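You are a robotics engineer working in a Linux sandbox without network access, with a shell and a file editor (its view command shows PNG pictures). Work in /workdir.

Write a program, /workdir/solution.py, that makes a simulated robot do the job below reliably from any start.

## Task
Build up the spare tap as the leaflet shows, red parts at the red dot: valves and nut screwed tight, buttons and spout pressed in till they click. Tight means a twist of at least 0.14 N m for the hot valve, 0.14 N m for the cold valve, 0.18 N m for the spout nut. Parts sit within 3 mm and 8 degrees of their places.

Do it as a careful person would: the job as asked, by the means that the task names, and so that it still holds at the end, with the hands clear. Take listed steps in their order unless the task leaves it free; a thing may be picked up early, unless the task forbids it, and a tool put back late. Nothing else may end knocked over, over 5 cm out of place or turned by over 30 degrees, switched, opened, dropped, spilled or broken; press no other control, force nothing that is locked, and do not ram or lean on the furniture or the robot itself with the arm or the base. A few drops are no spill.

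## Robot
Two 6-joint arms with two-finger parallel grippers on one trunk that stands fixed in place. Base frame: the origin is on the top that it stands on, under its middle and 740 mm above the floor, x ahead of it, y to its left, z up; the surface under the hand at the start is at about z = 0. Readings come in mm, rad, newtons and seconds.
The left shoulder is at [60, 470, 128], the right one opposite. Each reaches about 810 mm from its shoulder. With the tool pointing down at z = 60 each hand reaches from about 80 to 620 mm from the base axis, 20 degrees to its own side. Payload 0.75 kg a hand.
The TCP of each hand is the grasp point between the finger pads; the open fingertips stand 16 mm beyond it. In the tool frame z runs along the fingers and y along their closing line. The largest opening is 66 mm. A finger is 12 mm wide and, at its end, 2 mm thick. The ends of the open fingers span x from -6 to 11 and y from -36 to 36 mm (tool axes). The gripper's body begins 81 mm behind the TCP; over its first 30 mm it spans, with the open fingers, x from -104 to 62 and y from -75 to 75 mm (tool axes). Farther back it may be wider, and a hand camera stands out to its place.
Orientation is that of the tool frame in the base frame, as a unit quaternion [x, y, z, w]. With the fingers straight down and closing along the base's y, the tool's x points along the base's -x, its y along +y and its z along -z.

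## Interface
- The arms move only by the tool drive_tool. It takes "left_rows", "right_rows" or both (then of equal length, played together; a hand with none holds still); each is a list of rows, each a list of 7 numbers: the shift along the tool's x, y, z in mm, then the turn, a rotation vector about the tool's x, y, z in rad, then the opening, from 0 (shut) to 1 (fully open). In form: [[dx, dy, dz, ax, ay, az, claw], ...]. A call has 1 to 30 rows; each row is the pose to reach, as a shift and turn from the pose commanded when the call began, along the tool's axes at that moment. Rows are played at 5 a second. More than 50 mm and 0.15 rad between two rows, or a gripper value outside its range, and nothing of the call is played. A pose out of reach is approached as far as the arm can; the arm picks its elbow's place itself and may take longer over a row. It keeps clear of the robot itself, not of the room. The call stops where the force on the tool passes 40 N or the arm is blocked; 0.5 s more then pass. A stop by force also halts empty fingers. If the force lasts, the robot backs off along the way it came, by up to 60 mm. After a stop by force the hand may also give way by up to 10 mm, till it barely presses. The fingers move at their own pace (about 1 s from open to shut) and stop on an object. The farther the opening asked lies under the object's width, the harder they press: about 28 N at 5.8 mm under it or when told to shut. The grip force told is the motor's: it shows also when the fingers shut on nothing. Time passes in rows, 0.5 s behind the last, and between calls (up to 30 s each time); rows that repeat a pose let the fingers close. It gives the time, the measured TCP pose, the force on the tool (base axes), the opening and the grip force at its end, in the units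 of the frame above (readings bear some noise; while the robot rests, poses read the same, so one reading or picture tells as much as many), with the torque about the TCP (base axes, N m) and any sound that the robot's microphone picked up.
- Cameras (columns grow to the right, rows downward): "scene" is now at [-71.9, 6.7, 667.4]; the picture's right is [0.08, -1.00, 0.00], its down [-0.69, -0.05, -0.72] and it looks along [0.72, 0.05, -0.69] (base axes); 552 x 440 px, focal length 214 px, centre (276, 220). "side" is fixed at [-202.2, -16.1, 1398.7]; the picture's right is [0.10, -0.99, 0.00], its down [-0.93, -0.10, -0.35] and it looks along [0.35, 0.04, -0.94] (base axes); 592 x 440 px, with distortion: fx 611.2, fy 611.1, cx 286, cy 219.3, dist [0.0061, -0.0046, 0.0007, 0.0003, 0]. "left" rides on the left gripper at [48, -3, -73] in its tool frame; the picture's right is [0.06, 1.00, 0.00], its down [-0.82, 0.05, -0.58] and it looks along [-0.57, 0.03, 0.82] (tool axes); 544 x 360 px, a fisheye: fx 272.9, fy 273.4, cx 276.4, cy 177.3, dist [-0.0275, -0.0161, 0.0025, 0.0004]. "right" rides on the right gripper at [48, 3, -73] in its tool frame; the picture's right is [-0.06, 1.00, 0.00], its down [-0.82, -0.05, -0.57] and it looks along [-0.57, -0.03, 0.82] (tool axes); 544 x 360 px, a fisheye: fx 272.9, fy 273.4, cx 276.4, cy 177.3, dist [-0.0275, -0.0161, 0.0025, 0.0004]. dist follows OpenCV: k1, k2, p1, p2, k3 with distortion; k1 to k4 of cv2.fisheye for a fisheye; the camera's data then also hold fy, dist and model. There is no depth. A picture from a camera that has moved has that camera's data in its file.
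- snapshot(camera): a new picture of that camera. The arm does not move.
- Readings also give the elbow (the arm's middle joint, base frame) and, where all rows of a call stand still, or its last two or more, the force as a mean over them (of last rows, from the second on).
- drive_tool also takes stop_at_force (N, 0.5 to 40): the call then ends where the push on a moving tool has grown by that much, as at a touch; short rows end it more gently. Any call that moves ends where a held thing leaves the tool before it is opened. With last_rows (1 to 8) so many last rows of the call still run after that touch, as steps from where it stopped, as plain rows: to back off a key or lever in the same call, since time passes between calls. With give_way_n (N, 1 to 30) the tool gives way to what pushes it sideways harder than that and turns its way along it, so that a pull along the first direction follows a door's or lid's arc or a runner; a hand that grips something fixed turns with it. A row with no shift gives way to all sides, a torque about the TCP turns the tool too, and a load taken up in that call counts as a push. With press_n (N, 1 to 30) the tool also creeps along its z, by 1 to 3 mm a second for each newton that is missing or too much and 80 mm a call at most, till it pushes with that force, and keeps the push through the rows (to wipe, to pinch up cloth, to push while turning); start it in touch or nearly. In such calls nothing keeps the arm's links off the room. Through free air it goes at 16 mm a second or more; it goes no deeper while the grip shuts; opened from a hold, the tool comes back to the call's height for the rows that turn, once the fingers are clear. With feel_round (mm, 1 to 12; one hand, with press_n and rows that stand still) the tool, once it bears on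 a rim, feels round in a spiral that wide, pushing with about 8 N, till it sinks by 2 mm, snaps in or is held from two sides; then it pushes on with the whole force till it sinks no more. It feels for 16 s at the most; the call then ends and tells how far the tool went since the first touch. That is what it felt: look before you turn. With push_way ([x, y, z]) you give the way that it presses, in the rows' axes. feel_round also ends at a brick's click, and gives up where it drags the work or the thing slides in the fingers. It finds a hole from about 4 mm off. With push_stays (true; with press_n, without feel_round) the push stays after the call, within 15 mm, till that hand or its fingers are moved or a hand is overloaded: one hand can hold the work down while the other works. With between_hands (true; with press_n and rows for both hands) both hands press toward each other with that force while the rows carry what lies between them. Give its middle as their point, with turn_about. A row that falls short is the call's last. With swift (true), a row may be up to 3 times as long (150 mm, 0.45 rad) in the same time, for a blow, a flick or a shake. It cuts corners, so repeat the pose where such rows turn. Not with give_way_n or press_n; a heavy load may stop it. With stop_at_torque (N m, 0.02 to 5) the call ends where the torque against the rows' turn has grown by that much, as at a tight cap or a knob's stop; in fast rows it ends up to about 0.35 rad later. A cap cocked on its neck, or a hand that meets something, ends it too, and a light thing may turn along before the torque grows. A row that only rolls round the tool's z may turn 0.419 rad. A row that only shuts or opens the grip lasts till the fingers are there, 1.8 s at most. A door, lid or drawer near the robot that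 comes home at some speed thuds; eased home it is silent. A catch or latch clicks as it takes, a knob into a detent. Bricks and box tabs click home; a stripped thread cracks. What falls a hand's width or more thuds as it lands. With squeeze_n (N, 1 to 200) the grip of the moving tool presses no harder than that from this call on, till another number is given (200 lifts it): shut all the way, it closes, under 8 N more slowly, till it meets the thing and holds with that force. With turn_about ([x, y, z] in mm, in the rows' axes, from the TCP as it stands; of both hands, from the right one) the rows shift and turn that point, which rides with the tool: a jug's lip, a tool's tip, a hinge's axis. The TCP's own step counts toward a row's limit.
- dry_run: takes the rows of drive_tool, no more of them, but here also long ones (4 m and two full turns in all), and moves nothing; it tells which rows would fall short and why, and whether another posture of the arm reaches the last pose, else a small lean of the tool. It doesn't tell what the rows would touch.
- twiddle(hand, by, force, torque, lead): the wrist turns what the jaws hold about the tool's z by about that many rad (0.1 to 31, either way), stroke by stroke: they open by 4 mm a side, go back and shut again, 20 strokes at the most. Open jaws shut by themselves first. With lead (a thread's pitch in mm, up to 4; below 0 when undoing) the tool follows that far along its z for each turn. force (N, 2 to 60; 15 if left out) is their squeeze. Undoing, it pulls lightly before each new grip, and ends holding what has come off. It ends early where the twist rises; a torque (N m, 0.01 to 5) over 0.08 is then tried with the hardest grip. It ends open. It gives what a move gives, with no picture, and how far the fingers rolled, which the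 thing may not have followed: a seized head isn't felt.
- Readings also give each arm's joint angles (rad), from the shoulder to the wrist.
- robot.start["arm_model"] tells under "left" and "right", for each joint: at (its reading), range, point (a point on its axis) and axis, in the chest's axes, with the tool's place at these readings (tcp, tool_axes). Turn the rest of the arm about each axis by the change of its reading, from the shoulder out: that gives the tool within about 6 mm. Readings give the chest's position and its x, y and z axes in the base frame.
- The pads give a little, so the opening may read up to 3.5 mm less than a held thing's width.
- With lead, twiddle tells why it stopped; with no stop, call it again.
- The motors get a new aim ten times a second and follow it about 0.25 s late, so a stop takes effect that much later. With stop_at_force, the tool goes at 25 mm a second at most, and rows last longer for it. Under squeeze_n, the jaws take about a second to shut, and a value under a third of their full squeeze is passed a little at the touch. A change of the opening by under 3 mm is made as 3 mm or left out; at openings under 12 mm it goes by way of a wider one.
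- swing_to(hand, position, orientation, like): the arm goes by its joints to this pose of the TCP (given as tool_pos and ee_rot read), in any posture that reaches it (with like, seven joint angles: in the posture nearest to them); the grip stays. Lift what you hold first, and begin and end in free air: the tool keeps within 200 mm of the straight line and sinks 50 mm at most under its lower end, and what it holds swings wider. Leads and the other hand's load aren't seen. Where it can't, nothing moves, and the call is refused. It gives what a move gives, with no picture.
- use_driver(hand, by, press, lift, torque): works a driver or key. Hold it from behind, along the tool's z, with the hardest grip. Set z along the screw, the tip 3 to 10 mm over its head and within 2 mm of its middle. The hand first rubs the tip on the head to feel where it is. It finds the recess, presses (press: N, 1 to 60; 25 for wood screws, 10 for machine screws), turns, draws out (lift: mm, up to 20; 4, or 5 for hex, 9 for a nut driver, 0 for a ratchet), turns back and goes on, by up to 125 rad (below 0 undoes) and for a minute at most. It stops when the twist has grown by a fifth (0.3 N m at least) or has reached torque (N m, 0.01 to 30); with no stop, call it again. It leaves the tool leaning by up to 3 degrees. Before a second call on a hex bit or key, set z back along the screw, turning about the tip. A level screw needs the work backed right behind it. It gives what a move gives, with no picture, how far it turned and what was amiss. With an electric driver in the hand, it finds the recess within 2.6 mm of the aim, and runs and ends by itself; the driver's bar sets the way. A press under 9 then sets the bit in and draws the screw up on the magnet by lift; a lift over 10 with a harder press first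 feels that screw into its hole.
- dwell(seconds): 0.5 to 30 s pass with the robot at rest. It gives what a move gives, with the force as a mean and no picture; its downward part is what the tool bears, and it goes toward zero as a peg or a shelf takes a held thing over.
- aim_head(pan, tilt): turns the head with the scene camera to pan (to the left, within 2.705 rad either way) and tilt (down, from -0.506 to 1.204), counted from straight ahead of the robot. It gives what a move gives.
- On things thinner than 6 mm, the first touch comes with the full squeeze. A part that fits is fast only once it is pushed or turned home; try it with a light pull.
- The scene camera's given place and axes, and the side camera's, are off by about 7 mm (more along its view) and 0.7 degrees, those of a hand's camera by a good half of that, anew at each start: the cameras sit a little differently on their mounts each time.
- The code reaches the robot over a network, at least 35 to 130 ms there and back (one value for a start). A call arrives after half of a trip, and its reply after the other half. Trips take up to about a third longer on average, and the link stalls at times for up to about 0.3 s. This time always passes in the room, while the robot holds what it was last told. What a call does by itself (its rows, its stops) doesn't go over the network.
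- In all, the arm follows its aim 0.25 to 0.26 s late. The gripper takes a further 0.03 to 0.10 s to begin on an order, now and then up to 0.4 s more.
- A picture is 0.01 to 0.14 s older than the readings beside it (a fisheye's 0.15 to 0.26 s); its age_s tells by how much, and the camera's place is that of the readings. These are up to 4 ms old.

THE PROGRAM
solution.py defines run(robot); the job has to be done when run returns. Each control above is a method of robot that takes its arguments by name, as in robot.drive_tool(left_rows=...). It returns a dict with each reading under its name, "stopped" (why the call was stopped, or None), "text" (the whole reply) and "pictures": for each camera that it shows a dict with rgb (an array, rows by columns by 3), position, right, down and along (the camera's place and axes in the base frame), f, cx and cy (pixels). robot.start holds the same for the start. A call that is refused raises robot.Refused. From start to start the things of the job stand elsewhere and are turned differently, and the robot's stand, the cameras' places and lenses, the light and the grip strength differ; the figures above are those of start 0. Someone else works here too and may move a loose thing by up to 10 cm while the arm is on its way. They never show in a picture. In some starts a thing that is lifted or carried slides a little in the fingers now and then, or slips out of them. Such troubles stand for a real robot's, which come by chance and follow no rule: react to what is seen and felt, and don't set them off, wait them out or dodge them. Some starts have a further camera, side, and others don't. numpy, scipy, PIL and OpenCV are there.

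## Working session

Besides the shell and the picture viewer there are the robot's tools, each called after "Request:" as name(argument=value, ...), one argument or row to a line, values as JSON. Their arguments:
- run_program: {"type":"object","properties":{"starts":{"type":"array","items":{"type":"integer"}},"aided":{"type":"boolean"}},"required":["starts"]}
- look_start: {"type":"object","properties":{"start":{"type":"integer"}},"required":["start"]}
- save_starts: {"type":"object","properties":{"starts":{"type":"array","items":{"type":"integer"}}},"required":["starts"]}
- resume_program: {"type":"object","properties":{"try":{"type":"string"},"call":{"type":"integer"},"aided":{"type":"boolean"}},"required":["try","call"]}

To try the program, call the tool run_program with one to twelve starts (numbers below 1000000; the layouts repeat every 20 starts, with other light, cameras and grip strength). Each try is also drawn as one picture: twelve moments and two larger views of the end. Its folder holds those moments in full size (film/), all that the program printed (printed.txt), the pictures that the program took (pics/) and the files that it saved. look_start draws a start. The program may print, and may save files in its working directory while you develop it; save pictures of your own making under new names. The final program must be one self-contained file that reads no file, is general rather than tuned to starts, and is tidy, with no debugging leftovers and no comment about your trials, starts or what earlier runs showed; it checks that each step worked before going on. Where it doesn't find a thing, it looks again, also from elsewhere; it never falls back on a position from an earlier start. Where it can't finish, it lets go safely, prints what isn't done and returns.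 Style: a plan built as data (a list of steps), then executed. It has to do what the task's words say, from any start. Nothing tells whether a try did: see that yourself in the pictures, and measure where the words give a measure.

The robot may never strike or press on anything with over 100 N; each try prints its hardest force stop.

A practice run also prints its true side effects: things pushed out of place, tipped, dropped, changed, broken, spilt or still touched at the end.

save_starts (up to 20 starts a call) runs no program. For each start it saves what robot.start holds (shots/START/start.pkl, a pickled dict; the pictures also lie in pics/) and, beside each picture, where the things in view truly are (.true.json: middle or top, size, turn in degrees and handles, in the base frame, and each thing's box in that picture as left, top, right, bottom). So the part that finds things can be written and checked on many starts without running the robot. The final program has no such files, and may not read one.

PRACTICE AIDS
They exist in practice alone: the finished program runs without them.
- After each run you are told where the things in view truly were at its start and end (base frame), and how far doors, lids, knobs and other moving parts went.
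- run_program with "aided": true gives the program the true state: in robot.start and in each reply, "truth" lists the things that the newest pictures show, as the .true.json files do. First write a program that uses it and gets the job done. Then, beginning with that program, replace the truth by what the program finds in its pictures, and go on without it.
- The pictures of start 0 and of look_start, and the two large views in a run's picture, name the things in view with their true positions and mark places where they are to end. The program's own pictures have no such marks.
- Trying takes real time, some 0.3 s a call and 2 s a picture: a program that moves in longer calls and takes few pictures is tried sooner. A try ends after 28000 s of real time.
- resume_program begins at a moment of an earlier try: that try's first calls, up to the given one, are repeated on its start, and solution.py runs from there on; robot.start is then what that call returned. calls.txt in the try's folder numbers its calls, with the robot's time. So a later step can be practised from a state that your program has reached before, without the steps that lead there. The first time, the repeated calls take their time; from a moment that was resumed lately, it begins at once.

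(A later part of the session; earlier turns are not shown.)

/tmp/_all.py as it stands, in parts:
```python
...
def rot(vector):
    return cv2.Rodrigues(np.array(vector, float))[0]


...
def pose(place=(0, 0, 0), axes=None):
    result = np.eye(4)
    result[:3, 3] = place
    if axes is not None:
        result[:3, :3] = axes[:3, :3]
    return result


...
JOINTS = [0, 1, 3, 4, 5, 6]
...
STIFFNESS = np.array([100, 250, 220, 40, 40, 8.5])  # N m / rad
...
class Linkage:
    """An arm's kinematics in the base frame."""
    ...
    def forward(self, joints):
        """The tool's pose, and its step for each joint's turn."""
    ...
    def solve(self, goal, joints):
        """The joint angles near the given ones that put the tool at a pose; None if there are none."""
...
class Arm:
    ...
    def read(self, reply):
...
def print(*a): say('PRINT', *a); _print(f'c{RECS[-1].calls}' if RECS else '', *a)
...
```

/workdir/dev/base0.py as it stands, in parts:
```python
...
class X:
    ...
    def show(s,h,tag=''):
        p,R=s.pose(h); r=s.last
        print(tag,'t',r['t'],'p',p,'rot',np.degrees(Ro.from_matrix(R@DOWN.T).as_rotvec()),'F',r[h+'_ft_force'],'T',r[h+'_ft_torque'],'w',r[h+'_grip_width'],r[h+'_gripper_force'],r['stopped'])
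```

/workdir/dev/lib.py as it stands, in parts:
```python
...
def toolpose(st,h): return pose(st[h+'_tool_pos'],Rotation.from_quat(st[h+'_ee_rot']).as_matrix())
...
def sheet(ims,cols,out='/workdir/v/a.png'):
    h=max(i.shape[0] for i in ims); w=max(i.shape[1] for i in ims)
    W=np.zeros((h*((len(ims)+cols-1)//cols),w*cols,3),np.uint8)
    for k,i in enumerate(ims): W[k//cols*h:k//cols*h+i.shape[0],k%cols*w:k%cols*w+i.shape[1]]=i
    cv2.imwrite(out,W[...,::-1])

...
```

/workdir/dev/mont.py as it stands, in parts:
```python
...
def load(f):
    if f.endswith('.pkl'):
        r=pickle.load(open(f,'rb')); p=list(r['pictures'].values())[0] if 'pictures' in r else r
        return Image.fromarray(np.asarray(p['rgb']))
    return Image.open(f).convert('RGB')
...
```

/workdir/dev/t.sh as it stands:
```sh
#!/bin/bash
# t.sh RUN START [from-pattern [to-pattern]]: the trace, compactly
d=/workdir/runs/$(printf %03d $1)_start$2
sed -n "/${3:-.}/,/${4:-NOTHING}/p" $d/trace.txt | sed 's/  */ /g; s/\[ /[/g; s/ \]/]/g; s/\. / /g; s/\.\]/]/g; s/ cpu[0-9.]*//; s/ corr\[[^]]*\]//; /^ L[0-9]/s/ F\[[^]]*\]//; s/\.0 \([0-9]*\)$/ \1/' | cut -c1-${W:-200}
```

View /workdir/v/a.png

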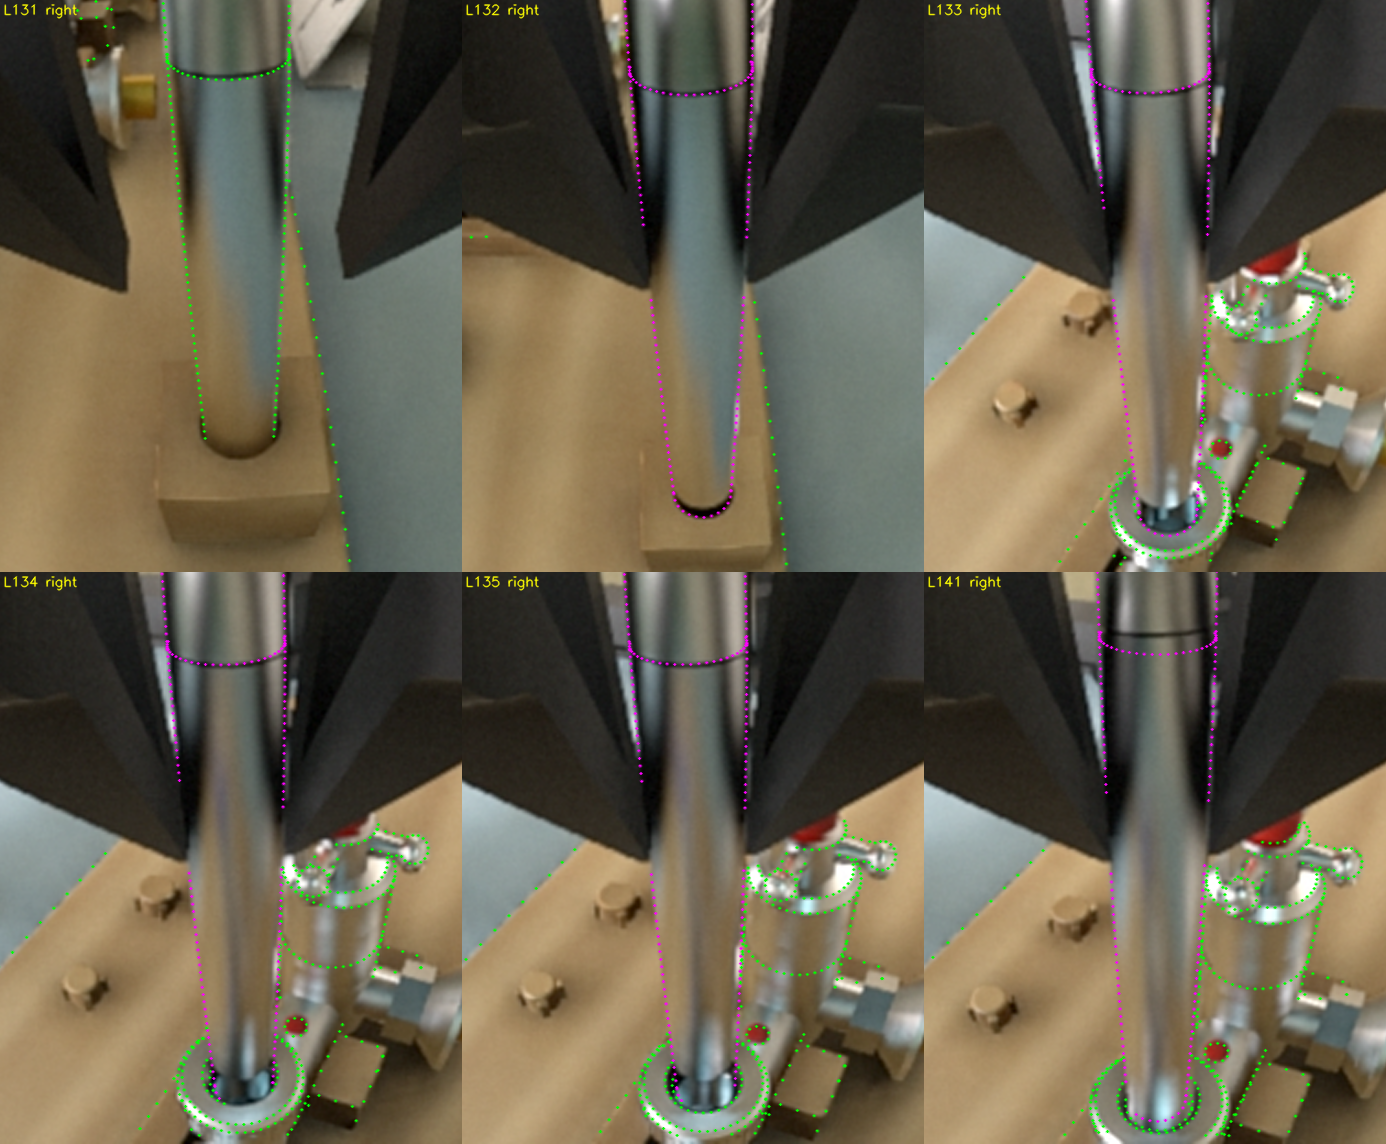

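```bash
cd /workdir; dev/t.sh 50 1 'STEP 6' 'checkpoint 6_1' | head -24; echo; dev/t.sh 50 1 'STEP 5' 'STEP 6' | cut -c1-150 | head -60
```

```text
STEP 6 seal onto the middle port
 travel r c275 to[-89.6 37.3 55.4] yaw75 miss[0.2 1.3 10.9] elbow1.17
 L70 r c276 m0.30 | seal m0.29/89 at[-90.3 35.1 10] tilt[0 -0.2] yaw-0 true[-90 35 10.2] -90 0
 L71 r c278 m0.27 | seal m0.26/111 at[-90.3 35.1 10.1] tilt[-0 -0.3] yaw-0 true[-90 35 10.2] -90 0
 trim False c288 miss[0.3 0.9 0.8]
 jaws 0 -> 23.7 grip 6.6
 L72 r c291 m0.32 | seal m0.15/99 at[-91.9 30.9 26.7] tilt[0.3 0.6] yaw0 hand[1.8 0 14.8] true[-91 33 26.2] -89 19
 travel r c292 to[11.6 1.3 92.7] yaw45 miss[-0.7 2.3 7.4] elbow1.00
 L73 r c293 m0.32 | seal m0.26/73 at[10.2 -3.4 74.6] tilt[14.1 13.8] yaw-31 hand[2.7 0 10.8] true[12 -1 70.2] -120 19
 L74 r c295 m0.29 | seal m0.11/76 at[11 -1.6 71.2] tilt[-0.4 -0.2] yaw-30 hand[2.7 -0 9.7] true[13 1 67.2] -120 17
 peck c296 step[-0.9 1.5 -7.2] -> [9.3 1.9 71.1] F[0 -1 9.6]
 peck c297 step[0.5 -1.2 0.1] -> [6.6 1.2 70] F[1 0.5 1.4]
 peck c298 step[2.1 -0.7 -2.3] -> [10 1.2 71.2] F[-1.6 -0.7 11.4]
 L75 r c299 m0.29 | seal m0.18/78 at[10.2 1.2 71.7] tilt[-0.8 -1.1] yaw-30 hand[2.6 -0.1 9.2] true[13 3 67.2] -120 17
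 peck c300 step[-0 -0.8 0.6] -> [9.8 -0.6 71.6] F[-1.8 -0.1 10.5]
 peck c301 step[0.2 0.3 0.4] -> [10.9 0.4 71.8] F[-0.9 -1.1 6.6]
 peck c302 step[-0.4 -0.3 0] -> [10.6 -1.1 71.7] F[-0.7 -1.3 6.9]
 L76 r c303 m0.29 | seal m0.19/78 at[10.5 -0.7 71.8] tilt[-0.7 -0.6] yaw-30 hand[2.6 -0.1 9] true[13 2 67.2] -120 16
 peck c304 step[-0.2 0.3 0] -> [9.8 -0.5 71.8] F[-0.9 -0.7 5.8]
 peck c305 step[0.2 0.1 -0.1] -> [9.8 -0.9 71.8] F[-1.1 -1.2 6.1]
 peck c306 step[0.3 0.4 0] -> [10.3 0.4 71.9] F[-0.7 -0.6 5.7]
 L77 r c307 m0.29 | seal m0.20/78 at[10.4 0.2 71.9] tilt[-0.4 -0.3] yaw-30 hand[2.5 -0.1 9] true[13 3 67.2] -120 16
 peck c308 step[-0.2 -0.2 -0.1] -> [10.4 -0.4 71.9] F[-0.9 -1 11]
 peck c309 step[-0.1 0.1 0.5] -> [10 -0.5 71.9] F[-0.5 -0.5 7.5]

STEP 5 cold valve screwed tight
 travel l c154 to[-108.1 359.2 215.5] yaw-41 miss[0.7 -1.8 1.8] elbow2.05
 travel r c155 to[-14.3 -174.1 99.8] yaw45 miss[-1.8 2.1 -1.8] elbow1.84
 L49 r c156 m0.28 | valve m0.22/89 at[-15.1 -174.9 1] tilt[0 0] yaw-0 true[-15 -175 1.4] -90 0
 L50 r c158 m0.29 | valve m0.30/153 at[-15.1 -175 1.1] tilt[0 0.1] yaw-0 true[-15 -175 1.4] -90 0
 trim False c168 miss[2.3 2.7 -0.1]
 jaws 0 -> 19.3 grip 31.2
 L51 r c171 m0.29 | valve m0.30/114 at[-13.3 -172.9 33.3] tilt[0.1 0] yaw0 hand[-3.5 -0 44.4] true[-13 -173 32.4] -90 0
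 travel r c172 to[8.4 -76.5 129.5] yaw60 miss[-1 -3.6 -1] elbow1.30
 L52 r c173 m0.29 | valve m0.28/115 at[11 -71.8 86.5] tilt[-0.3 -0] yaw15 hand[-3.5 0 44.2] true[11 -72 85.4] -74 0
 L53 r c175 m0.29 | valve m0.28/115 at[12.1 -70 82.1] tilt[-0.6 -0.6] yaw15 hand[-3.5 0 44.1] true[12 -70 81.4] -75 1
 peck c176 step[-2.4 -4.6 -16.6] -> [9.6 -76.8 64.7] F[1.6 2.1 0.7]
 peck c177 step[0 2.2 -10.7] -> [10.7 -75.2 59.4] F[0.1 1.1 0.4]
 peck c178 step[-0.7 0.4 -2.8] -> [10.7 -74.9 58.1] F[0.2 1.1 0.3]
 peck c179 step[-0.6 0.1 -2.9] -> [9.5 -74.8 55.3] F[-0.3 0 6]
 L54 r c180 m0.31 | valve m0.28/115 at[9.5 -74.5 55.3] tilt[-0.2 -0.5] yaw15 hand[-3.5 0 44.1] true[10 -75 54.4] -75 0
 roll 2.900 q2.797 twist 0.02 w19.3 F[3.5 4 1.1]
 roll -5.600 q-2.807 twist -0.04 w31.5 F[-0.3 0 -0.6]
 L55 r c184 m0.29 | valve m0.25/155 at[9.9 -74.6 54.4] tilt[0.1 0] yaw-159 true[10 -74 54.4] 170 0
 L56 r c186 m0.30 | valve m0.28/168 at[10 -74.5 54.5] tilt[0.1 -0] yaw-159 true[10 -74 54.4] 170 0
 trim True c192 miss[0.4 -0 -0.6]
 jaws 0 -> 19.3 grip 30.9
 roll 5.600 q2.780 twist 0.04 w19.3 F[1.5 -0.3 5.7]
 roll -5.600 q-2.820 twist -0.01 w31.5 F[1.5 0.2 0.6]
 L57 r c197 m0.30 | valve m0.26/157 at[9.8 -74.8 53.5] tilt[-0.1 0] yaw-121 true[10 -75 52.4] -150 0
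 L58 r c199 m0.30 | valve m0.27/161 at[9.8 -74.9 53.6] tilt[-0.1 0] yaw-121 true[10 -75 52.4] -150 0
 trim True c202 miss[-0 0.4 0.1]
 jaws 0 -> 19.7 grip 30.8
 roll 5.600 q2.779 twist -0.02 w19.5 F[1.8 3.1 0.3]
 roll -5.600 q-2.823 twist -0.01 w31.5 F[-1.2 -1.2 -0.5]
 L59 r c207 m0.30 | valve m0.26/159 at[9.8 -75 52.1] tilt[-0 0] yaw-83 true[9 -75 50.4] -113 0
 trim True c209 miss[0.2 -0 -0.4]
 jaws 0 -> 19.7 grip 31.3
 roll 5.600 q2.760 twist -0.02 w19.7 F[0 -1.2 0.2]
 roll -5.600 q-2.843 twist -0.02 w31.7 F[-0.6 -0.9 -0.6]
 L60 r c214 m0.30 | valve m0.24/156 at[9.7 -74.9 50.4] tilt[0 -0] yaw-41 true[9 -76 49.4] -71 0
 L61 r c216 m0.30 | valve m0.26/162 at[9.8 -75 50.4] tilt[0 -0] yaw-40 true[9 -76 49.4] -71 0
 trim True c220 miss[-0.5 -0.1 0.8]
 jaws 0 -> 19.3 grip 30.5
 roll 5.600 q2.747 twist 0.05 w19.3 F[0.6 0 -0.1]
 roll -0.800 q1.942 twist 0.01 w31.5 F[-0.9 -1 -1]
 L62 r c225 m0.28 | valve m0.24/159 at[9.6 -75.2 48.4] tilt[-0.1 0] yaw-0 true[9 -76 47.4] -30 0
 trim True c230 miss[-0 0.2 0.1]
 jaws 0 -> 19.7 grip 31.2
 [232 drive_tool] stopped in row 5 (right hand): the torque grew by the amount asked; the commanded pose is now the measured one
 roll 0.900 q2.547 twist -0.11 w19.7 F[2 0.3 4.6]
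 roll -1.500 q1.043 twist -0.02 w35.7 F[1.6 3.1 -0.6]
 L63 r c235 m0.29 | valve m0.27/167 at[9.7 -75.3 48] tilt[-0.1 0.2] yaw-27 true[9 -76 47.4] -56 0
 L64 r c237 m0.29 | valve m0.28/190 at[9.7 -75.3 48.1] tilt[-0.2 0.2] yaw-27 true[9 -76 47.4] -56 0
 trim True c241 miss[0.2 0.3 -0.1]
 jaws 0 -> 26.5 grip 31.0
 roll 0.152 q1.191 twist -0.04 w25.4 F[-2.4 -4.7 0]
 roll 0.156 q1.336 twist 0.11 w23.3 F[-3 -4 0.1]
 roll -4.100 q-2.778 twist 0.01 w35.3 F[1.7 4.1 0.7]
 L65 r c247 m0.30 | valve m0.27/200 at[10 -75.2 48.3] tilt[-0 0] yaw-24 true[9 -75 47.4] -52 0
 L66 r c249 m0.31 | valve m0.25/167 at[9.9 -75.2 48.3] tilt[0 0] yaw-23 true[9 -75 47.4] -52 0
 trim False c259 miss[-1 -0.7 -0.1]
 jaws 0 -> 19.7 grip 30.6
 [261 drive_tool] stopped in row 3 (right hand): the torque grew by the amount asked; the commanded pose is now the measured one
 roll 5.600 q-2.469 twist -0.19 w19.3 F[-0.3 -0.4 4.2]
```

```bash
cd /workdir/dev; export OMP_NUM_THREADS=1 OPENBLAS_NUM_THREADS=1; cat > jl.py <<'E'
from lib import *
def joint_log(d):
    """per call: side, call no, list of aims (per row), joints after, reply"""
    log=pickle.load(open(d+'/log.pkl','rb')); start=pickle.load(open(sorted(glob.glob(d+'/ck_*.pkl'))[0],'rb'))['start']; out=[]
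    L={s:Linkage(start['arm_model'][s],np.array(start['chest position'])) for s in ('left','right')}
    def q(r,s): return L[s].solve(toolpose(r,s),np.array(r[s+'_joint angles'])[JOINTS])
    aim={s:q(start,s) for s in L}; cur=dict(aim)
    for n,(name,kw,r) in enumerate(log,1):
        for s in L:
            if name=='drive_tool' and s+'_rows' in kw:
                T=L[s].forward(aim[s])[0]; aims=[aim[s]]
                for row in kw[s+'_rows']: aims.append(L[s].solve(T@pose(row[:3],rot(row[3:6])),aims[-1]))
                j=q(r,s); out.append(dict(side=s,n=n,aims=np.array(aims),before=cur[s],joints=j,r=r,L=L[s],kw=kw)); aim[s]=j if r['stopped'] else aims[-1]; cur[s]=j
            elif name=='swing_to' and kw['hand']==s:
                aim[s]=L[s].solve(pose(kw['position'],Rotation.from_quat(kw['orientation']).as_matrix()),aim[s]); cur[s]=q(r,s)
    return out
if __name__=='__main__':
    J=joint_log(f'/workdir/runs/{sys.argv[1]}')
    for rng in sys.argv[2:]:
        a,b=map(int,rng.split('-'))
        for e in J:
            if a<=e['n']<=b: print(e['n'],e['side'][0],len(e['aims'])-1,'daim',1000*(e['aims'][-1]-e['aims'][0])[:5],'dq',1000*(e['joints']-e['before'])[:5],'lag',1000*(e['aims'][-1]-e['joints'])[:5])
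        print()
E
python3 jl.py 050_start1 155-170 275-290 | sed 's/  */ /g'
```

```text
 155 r 10 daim [ 115.1 657. -216.8 7.3 -429. ] dq [ 119.7 645.6 -209.2 3.7 -415.5] lag [11.4 12.1 -4.5 -2.3 -4.6]
 157 r 8 daim [ 0.4 73.9 105.9 -2.1 -173. ] dq [ 8.1 84.7 75.9 -5.9 -166.5] lag [ 3.7 1.2 25.5 1.6 -11.1]
 159 r 4 daim [ 1.4 -0. 11.6 -0. 18.2] dq [-0.3 -0.2 15.8 5.4 13.2] lag [ 5.5 1.4 21.4 -3.9 -6.2]
 160 r 2 daim [ 0.6 -0. 0. 0. -11.1] dq [ 0.9 1.7 -0.9 0. -0.9] lag [ 5.2 -0.3 22.2 -3.9 -16.4]
 161 r 2 daim [-0. -0. -0. -0. -9.3] dq [ -0.7 -0.3 1.4 1.5 -17.1] lag [ 5.8 -0. 20.9 -5.4 -8.6]
 162 r 2 daim [ 0. -0. -32.1 0. 22.3] dq [ -0.1 1.4 -15.2 -1.2 12.1] lag [ 6. -1.4 4. -4.3 1.7]
 163 r 3 daim [-0. -0. 10.1 -0. 2.9] dq [ 0.8 -0.6 -1.9 -1.1 5.1] lag [ 5.2 -0.8 15.9 -3.1 -0.4]
 164 r 3 daim [-0. -0. 9.8 -0. -7. ] dq [-0.6 0.2 7.7 1.1 -6.1] lag [ 5.9 -1.1 18.1 -4.2 -1.4]
 165 r 2 daim [ 0. -0. 0. -0. 12.4] dq [ 1.5 -0.5 -0.7 -2.4 15.4] lag [ 4.4 -0.6 18.8 -1.8 -4.3]
 166 r 2 daim [ -0. -0. 3.5 -0. -13. ] dq [-0. -0. 0. 0. -0.] lag [ 4.4 -0.6 22.3 -1.8 -17.3]
 167 r 2 daim [ -0. -0. 3.5 -0. -12.3] dq [-0.8 1.1 -0.2 0.2 -9.9] lag [ 5.1 -1.8 25.9 -2. -19.7]
 168 r 2 daim [-0. -0. 0. -0. 26.5] dq [-0.8 -0.4 4.4 2.5 14.9] lag [ 5.9 -1.3 21.5 -4.5 -8. ]
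 169 r 3 daim [0. 0. 0. 0. 0.] dq [ 0.2 -0.4 1. 0. -0.6] lag [ 5.7 -0.9 20.5 -4.5 -7.5]
 170 r 4 daim [ -4.3 -59.4 -78.9 1.2 104.7] dq [ -0.3 -39.8 -64.3 -0.4 101.5] lag [ 1.7 -20.4 5.9 -3. -4.3]

 275 r 24 daim [ 293.3 281.3 -137.1 -5. -119.4] dq [ 290.1 288.5 -148. -5.9 -111.8] lag [ 2.7 -12.6 10.5 0.1 -9.1]
 277 r 4 daim [ -0.1 19.7 55.7 4.8 -84.8] dq [ 0.1 16. 63. 3. -90. ] lag [ 2.5 -8.8 3.2 1.9 -3.9]
 279 r 4 daim [ 0. -0. -35.2 -0. 31.9] dq [ 1.7 0.3 -22.3 -0.9 31.9] lag [ 0.9 -9.1 -9.7 2.7 -4. ]
 280 r 2 daim [ -5.3 -21.2 36.7 0. -34.4] dq [ -2.5 0.2 26.1 3.1 -32.8] lag [ -1.9 -30.5 0.9 -0.4 -5.6]
 281 r 5 daim [ 0. -0. -37.5 -0. 35.7] dq [ -0.3 0.3 -20.4 -2. 28.3] lag [ -1.6 -30.9 -16.3 1.6 1.8]
 282 r 3 daim [ 5. -11.7 37.6 0. -35.7] dq [ 0.9 -6. 17.1 -1.4 -24.5] lag [ 2.4 -36.5 4.2 3. -9.4]
 283 r 3 daim [ 0. -0. -27.5 -0. 23.9] dq [ 0.6 -5. -3.9 1. 10.6] lag [ 1.8 -31.5 -19.4 2. 3.9]
 284 r 3 daim [ -4.9 -0. -3.4 -0. -16.2] dq [ -0.7 -1.2 -7.7 1.4 -11. ] lag [ -2.3 -30.4 -15.1 0.6 -1.2]
 285 r 2 daim [-0. 0. 26.4 -0. 0. ] dq [ 0.3 0.6 8.3 -0. -1.7] lag [ -2.6 -31. 3. 0.6 0.4]
 286 r 2 daim [ -0.4 -0. -13.1 0. 4.8] dq [-1.7 0.5 -0.7 3.4 5.4] lag [ -1.4 -31.5 -9.4 -2.7 -0.2]
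 287 r 2 daim [ 0. -0. -3.1 -2. -5. ] dq [ 0.4 -1.4 2.4 -2.2 -4.4] lag [ -1.8 -30.1 -14.9 -2.5 -0.7]
 288 r 2 daim [ 0. -0. -3.1 0. -0. ] dq [ 0. 0.7 -2.6 -0. 1.9] lag [ -1.8 -30.8 -15.4 -2.5 -2.6]
 289 r 3 daim [0. 0. 0. 0. 0.] dq [0. 0. 0. 0. 0.] lag [ -1.8 -30.8 -15.4 -2.5 -2.6]
 290 r 5 daim [ -0.4 -13.9 -42.9 -0.2 86. ] dq [ -0.1 -10. -41.2 -0.9 80.1] lag [ -2.2 -34.6 -17. -1.9 3.3]
```

```bash
cd /workdir/dev; export OMP_NUM_THREADS=1 OPENBLAS_NUM_THREADS=1; cat plot.py | head -30; cat > jl2.py <<'E'
from jl import *
W,H=270,170
def panel(xs,ys,cs,title,ylim):
    im=np.full((H,W,3),255,np.uint8); x0,x1=min(xs),max(xs)
    for g in np.arange(-40,41,10):
        v=int(H/2-g/ylim*H/2); cv2.line(im,(0,v),(W,v),(150,150,150) if g==0 else (225,225,225))
    for x,y,c in zip(xs,ys,cs): cv2.circle(im,(int(5+(x-x0)/(x1-x0+1e-9)*(W-10)),int(H/2-y/ylim*H/2)),2,c,-1)
    cv2.putText(im,f'{title} {x0:.2f}..{x1:.2f}',(2,12),0,0.4,(0,0,0)); cv2.rectangle(im,(0,0),(W-1,H-1),(0,0,0)); return im
ims=[]
for run in sys.argv[1:]:
    J=joint_log('/workdir/runs/'+run)
    for s in ('left','right'):
        for j in range(5):
            xs,ys,cs=[],[],[]
            for e in J:
                if e['side']!=s or e['r']['stopped'] or e['r'][s+'_ft_force'][2]>3.5: continue
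                d=np.diff(e['aims'][:,j]); d=d[abs(d)>2e-4]
                if not len(d): continue
                k=len(d)
                while k>0 and d[k-1]*d[-1]>0: k-=1
                last=d[k:].sum()
                if abs(last)<0.03*(1 if j in (1,2) else 0.4): continue
                xs.append(e['joints'][j]); ys.append(1000*(e['aims'][-1]-e['joints'])[j]); cs.append((220,0,0) if last>0 else (0,0,220))
            ims.append(panel(xs,ys,cs,f'{run[9:]}{s[0]} j{j}',40 if j in (1,2) else 20))
sheet(ims,5)
E
python3 jl2.py 050_start1 050_start3 050_start11 050_start8
```

```text
import numpy as np, cv2
COL=[(200,0,0),(0,150,0),(0,0,220),(200,120,0),(160,0,160),(0,160,160),(0,0,0),(120,120,120)]
def panel(series,title='',w=420,h=300,dots=True):
    im=np.full((h,w,3),255,np.uint8)
    xs=np.concatenate([s[0] for s in series]); ys=np.concatenate([s[1] for s in series])
    x0,x1,y0,y1=xs.min(),xs.max()+1e-9,ys.min(),ys.max()+1e-9
    f=lambda x,y:(int(40+(x-x0)/(x1-x0)*(w-50)),int(h-20-(y-y0)/(y1-y0)*(h-40)))
    if y0<0<y1: cv2.line(im,f(x0,0),f(x1,0),(200,200,200))
    if x0<0<x1: cv2.line(im,f(0,y0),f(0,y1),(200,200,200))
    for k,(x,y) in enumerate(series):
        P=[f(a,b) for a,b in zip(x,y)]
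        for p,q in zip(P,P[1:]): cv2.line(im,p,q,COL[k%8],1,cv2.LINE_AA)
        if dots:
            for p in P: cv2.circle(im,p,1,COL[k%8],-1)
    for t,p in ((title,(45,12)),(f'{y1:.1f}',(0,25)),(f'{y0:.1f}',(0,h-20)),(f'{x0:.1f}',(35,h-5)),(f'{x1:.1f}',(w-45,h-5))): cv2.putText(im,t,p,0,0.4,(0,0,0),1,cv2.LINE_AA)
    return imTraceback (most recent call last):
  File "/workdir/dev/jl2.py", line 23, in <module>
    xs.append(e['joints'][j]); ys.append(1000*(e['aims'][-1]-e['joints'])[j]); cs.append((220,0,0) if last>0 else (0,0,220))
              ~~~~~~~~~~~^^^
TypeError: 'NoneType' object is not subscriptable
```

View /workdir/v/a.png

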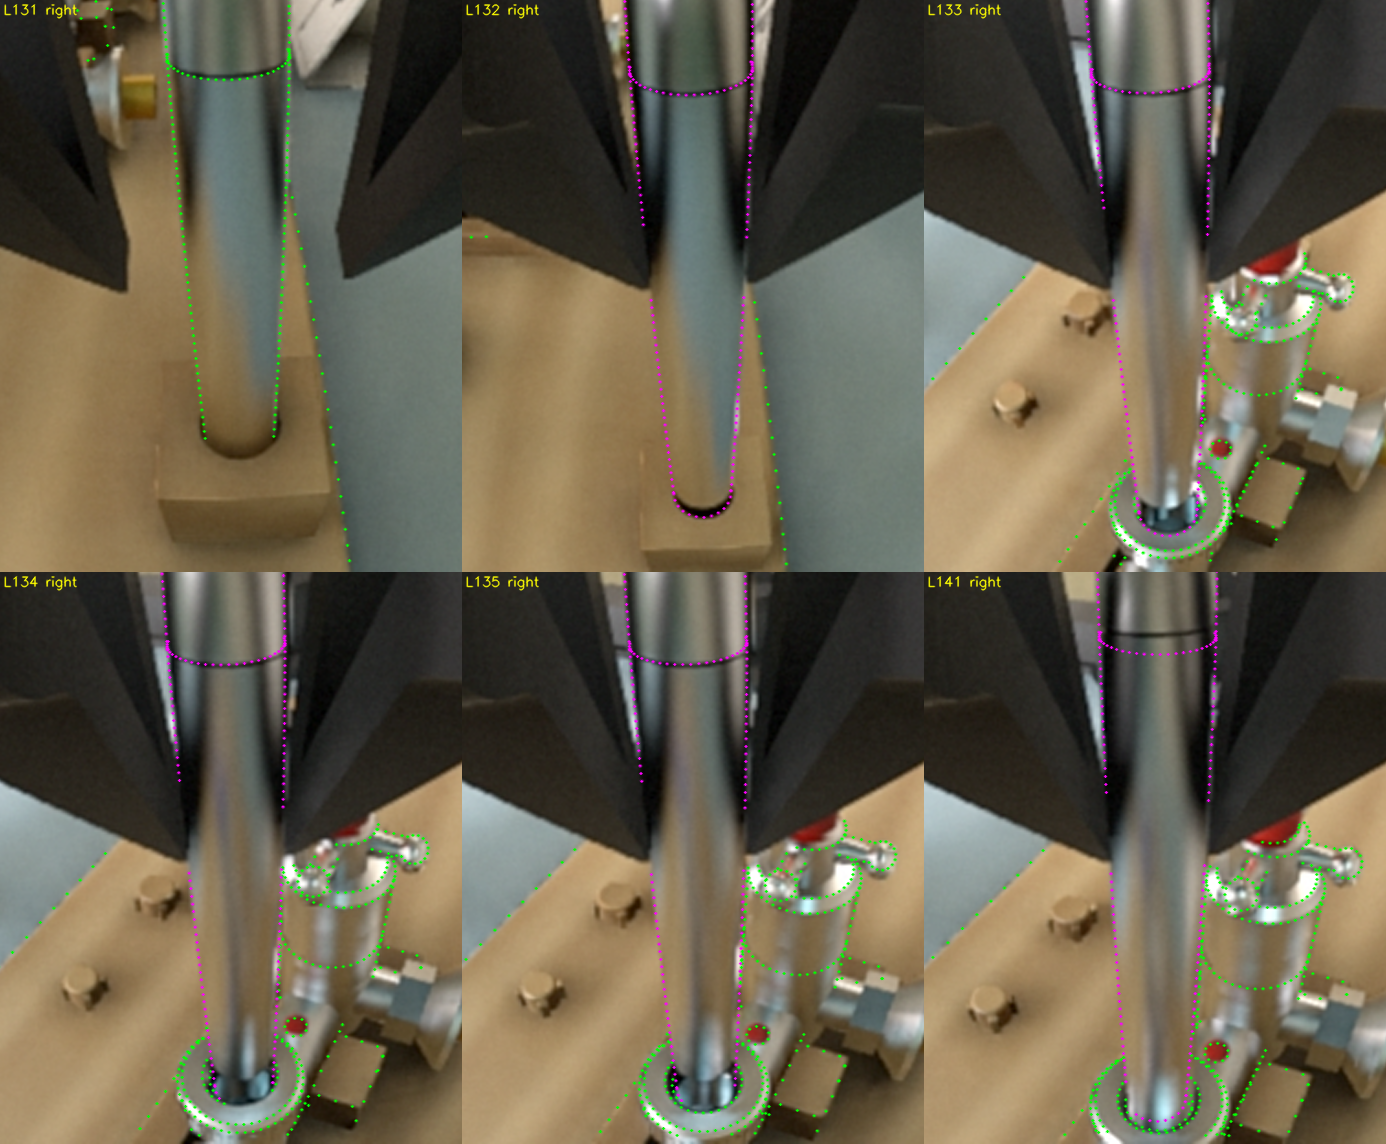

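```bash
cd /workdir/dev; export OMP_NUM_THREADS=1 OPENBLAS_NUM_THREADS=1; python3 - <<'E'
s=open('jl.py').read()
s=s.replace("    def q(r,s): return L[s].solve(toolpose(r,s),np.array(r[s+'_joint angles'])[JOINTS])\n","""    def q(r,s):
        rough=np.array(r[s+'_joint angles'])[JOINTS]; j=L[s].solve(toolpose(r,s),rough)
        if j is None: print('unsolved',d[-12:],r['t'],rough)
        return rough if j is None else j
""")
open('jl.py','w').write(s)
E
python3 jl2.py 050_start1 050_start3 050_start11 050_start8 && echo ok
```

```text
 unsolved /050_start11 962.0 [ 1.2  1.   0.2 -0.7  1.8  1.3]
ok
```

View /workdir/v/a.png

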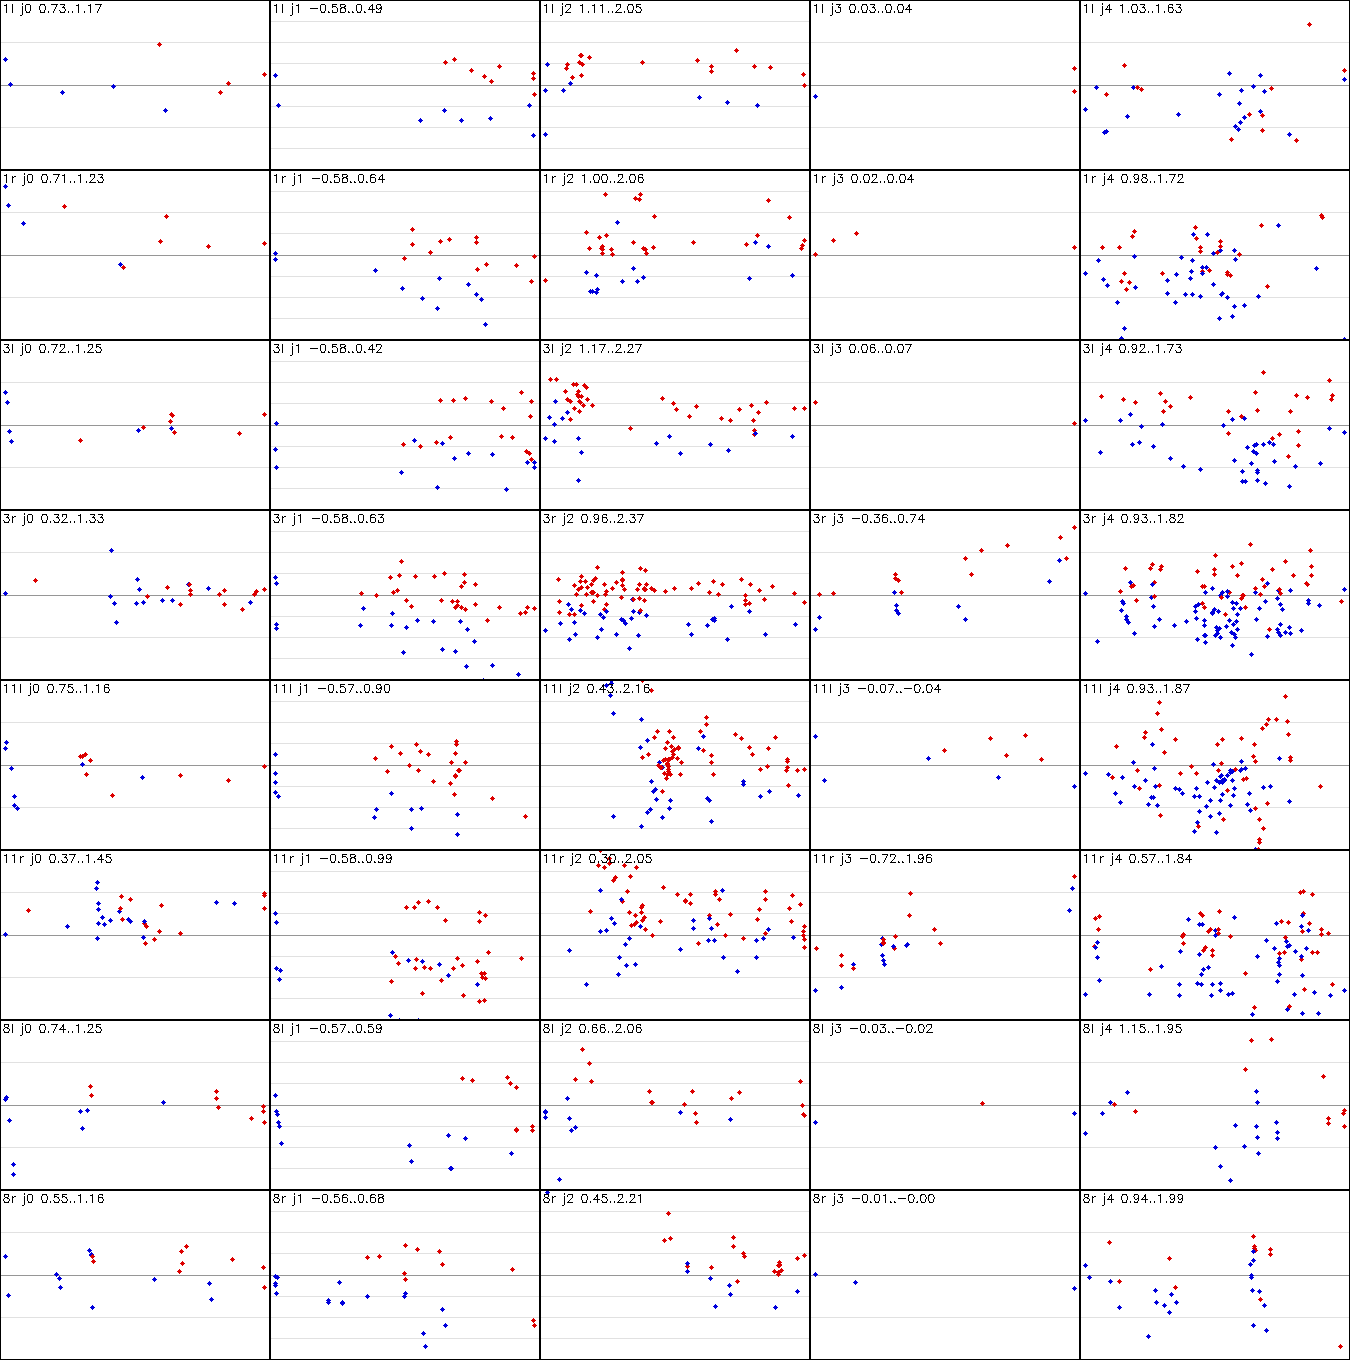

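```bash
cd /workdir/dev; export OMP_NUM_THREADS=1 OPENBLAS_NUM_THREADS=1; cat > jl3.py <<'E'
from jl import *
import plot
def tau(e):
    s=e['side']; r=e['r']; T,R=e['L'].forward(e['joints'])
    return -np.r_[np.array(r[s+'_ft_force'])/1000,r[s+'_ft_torque']]@R
if __name__=='__main__':
  ims=[]
  for run,s in (('050_start1','right'),('050_start11','right')):
    J=[e for e in joint_log('/workdir/runs/'+run) if e['side']==s and e['n']<620][:170]
    lag=np.array([1000*(e['aims'][-1]-e['joints']) for e in J]); t=np.array([tau(e) for e in J]); lag[[bool(e['r']['stopped']) for e in J]]=0; lag=np.clip(lag,-50,50)
    for j in (0,1,2,4):
        x=np.arange(len(J)); ims.append(plot.panel([(x,lag[:,j]),(x,1000*t[:,j]/STIFFNESS[j]),(x,lag[:,j]-1000*t[:,j]/STIFFNESS[j])],f'{run} j{j} lag(red) tau/K(green) diff(blue)',1400,175))
  sheet(ims,1)
E
python3 jl3.py && echo ok
```

```text
 unsolved /050_start11 962.0 [ 1.2  1.   0.2 -0.7  1.8  1.3]
ok
```

View /workdir/v/a.png

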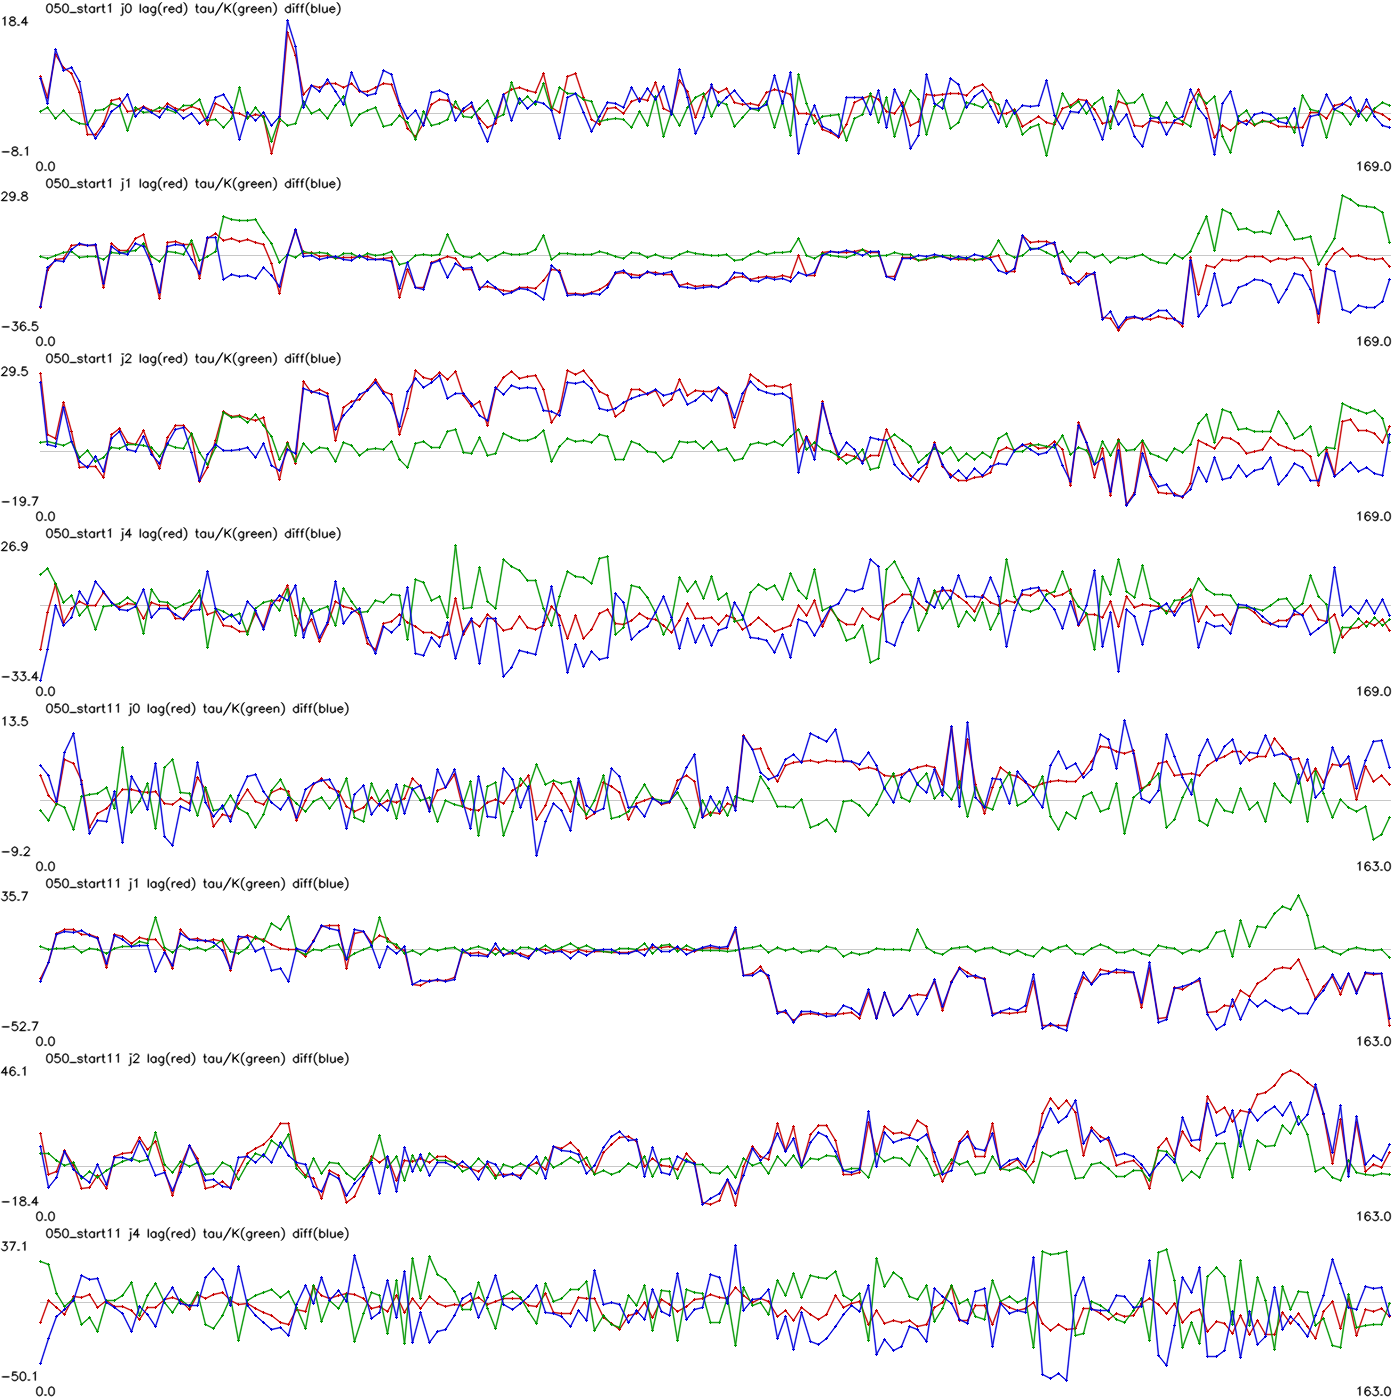

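```bash
cd /workdir/dev; export OMP_NUM_THREADS=1 OPENBLAS_NUM_THREADS=1; python3 - <<'E' | sed 's/  */ /g'
from jl import *
np.set_printoptions(precision=3)
for run,rng in (('050_start11',(340,368)),('050_start1',(140,156)),('050_start1',(272,275))):
    log=pickle.load(open(f'/workdir/runs/{run}/log.pkl','rb')); last=None; print(run)
    for n,(name,kw,r) in enumerate(log,1):
        if rng[0]<=n<=rng[1] and name!='snapshot':
            cur=r['right_joint angles']
            if cur!=last or r['stopped'] or name=='swing_to': print(n,name[:5],list(kw)[0][:5],bool(r['stopped']),np.array(cur)[JOINTS],r['right_tool_pos'],r['right_ft_force'])
            last=cur
print(log[273][2].keys())
E
grep -h swing ../runs/050_start1/trace.txt | head -3; sed -n 272,276p ../runs/050_start1/calls.txt | cut -c1-250
```

```text
 050_start11
 340 drive left_ False [ 0.745 -0.545 2.04 -0.017 1.634 0.061] [207.2, -338.8, 238.3] [0.8, 1.7, 1.3]
 342 drive left_ True [ 0.745 -0.545 2.04 -0.017 1.634 0.061] [207.2, -338.8, 238.2] [0.5, -0.3, 0.4]
 365 swing hand False [ 0.745 -0.545 2.04 -0.017 1.634 0.061] [207.2, -338.8, 238.2] [0.3, 0.2, 0.3]
 367 drive right False [ 0.888 0.499 1.403 -0.332 1.211 -1.607] [415.0, -129.4, 75.4] [-0.1, 0.0, 0.8]
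 050_start1
 140 drive left_ False [ 0.716 -0.581 2.046 0.024 1.66 0.01 ] [198.2, -343.6, 243.6] [-0.7, -0.7, 0.0]
 153 swing hand False [ 0.716 -0.581 2.046 0.024 1.66 0.01 ] [198.2, -343.6, 243.6] [0.0, -0.1, 0.9]
 155 drive right False [0.834 0.065 1.836 0.028 1.243 0.03 ] [299.7, -198.0, 126.7] [-1.8, -1.3, -0.3]
 050_start1
 272 drive right False [ 0.944 0.33 1.316 0.03 1.489 -2.679] [321.3, -98.6, 170.2] [0.5, 0.3, -1.8]
 274 swing hand False [ 0.946 0.335 1.318 0.031 1.489 -2.679] [320.9, -98.5, 167.7] [0.5, 0.0, 1.5]
 275 drive right False [ 1.236 0.623 1.171 0.024 1.375 -0.084] [223.6, 13.7, 71.2] [0.6, 0.2, 1.0]
 dict_keys(['stopped', 't', 'left_tool_pos', 'left_ee_rot', 'left_ft_force', 'left_ft_torque', 'left_grip_width', 'left_gripper_force', 'left_joint angles', 'left_elbow', 'right_tool_pos', 'right_ee_rot', 'right_ft_force', 'right_ft_torque', 'right_grip_width', 'right_gripper_force', 'right_joint angles', 'right_elbow', 'chest position', 'chest axes', 'head pan, tilt', 'truth', 'wall'])
272 412.9 s drive_tool
273 412.9 s snapshot
274 414.9 s swing_to
275 420.3 s drive_tool
276 420.4 s snapshot
```

```bash
cd /workdir/dev; export OMP_NUM_THREADS=1 OPENBLAS_NUM_THREADS=1; python3 - <<'E'
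s=open('jl.py').read()
s=s.replace("cur=dict(aim)\n","cur=dict(aim); exact={s:False for s in L}\n")
s=s.replace("L=L[s],kw=kw));","L=L[s],kw=kw,exact=exact[s])); exact[s]&=not r['stopped'];")
s=s.replace("cur[s]=q(r,s)\n","cur[s]=q(r,s); exact[s]=True\n            elif name=='drive_tool' and r['stopped']: aim[s]=q(r,s); exact[s]=True\n")
s=s.replace("        if j is None: print('unsolved',d[-12:],r['t'],rough)\n","")
open('jl.py','w').write(s)
s=open('jl2.py').read()
s=s.replace("if e['side']!=s or","if not e['exact'] or e['side']!=s or").replace("xs.append(e['joints'][j])","xs.append(e['L'].forward(e['joints'])[1][2,j]/1000 if j else e['joints'][0])")
s=s.replace("            ims.append(panel(xs,","            ims.append(panel(xs or [0],")
s=s.replace("<0.03*(1 if j in (1,2) else 0.4): continue","<0.03*(1 if j in (1,2) else 0.4) and not (len(e['aims'])<6 and (e['joints']-e['before'])[j]*np.sign(last)>0.004): continue")
open('jl2.py','w').write(s)
E
python3 jl2.py 050_start1 050_start3 050_start11 050_start8 && echo ok
```

```text
ok
```

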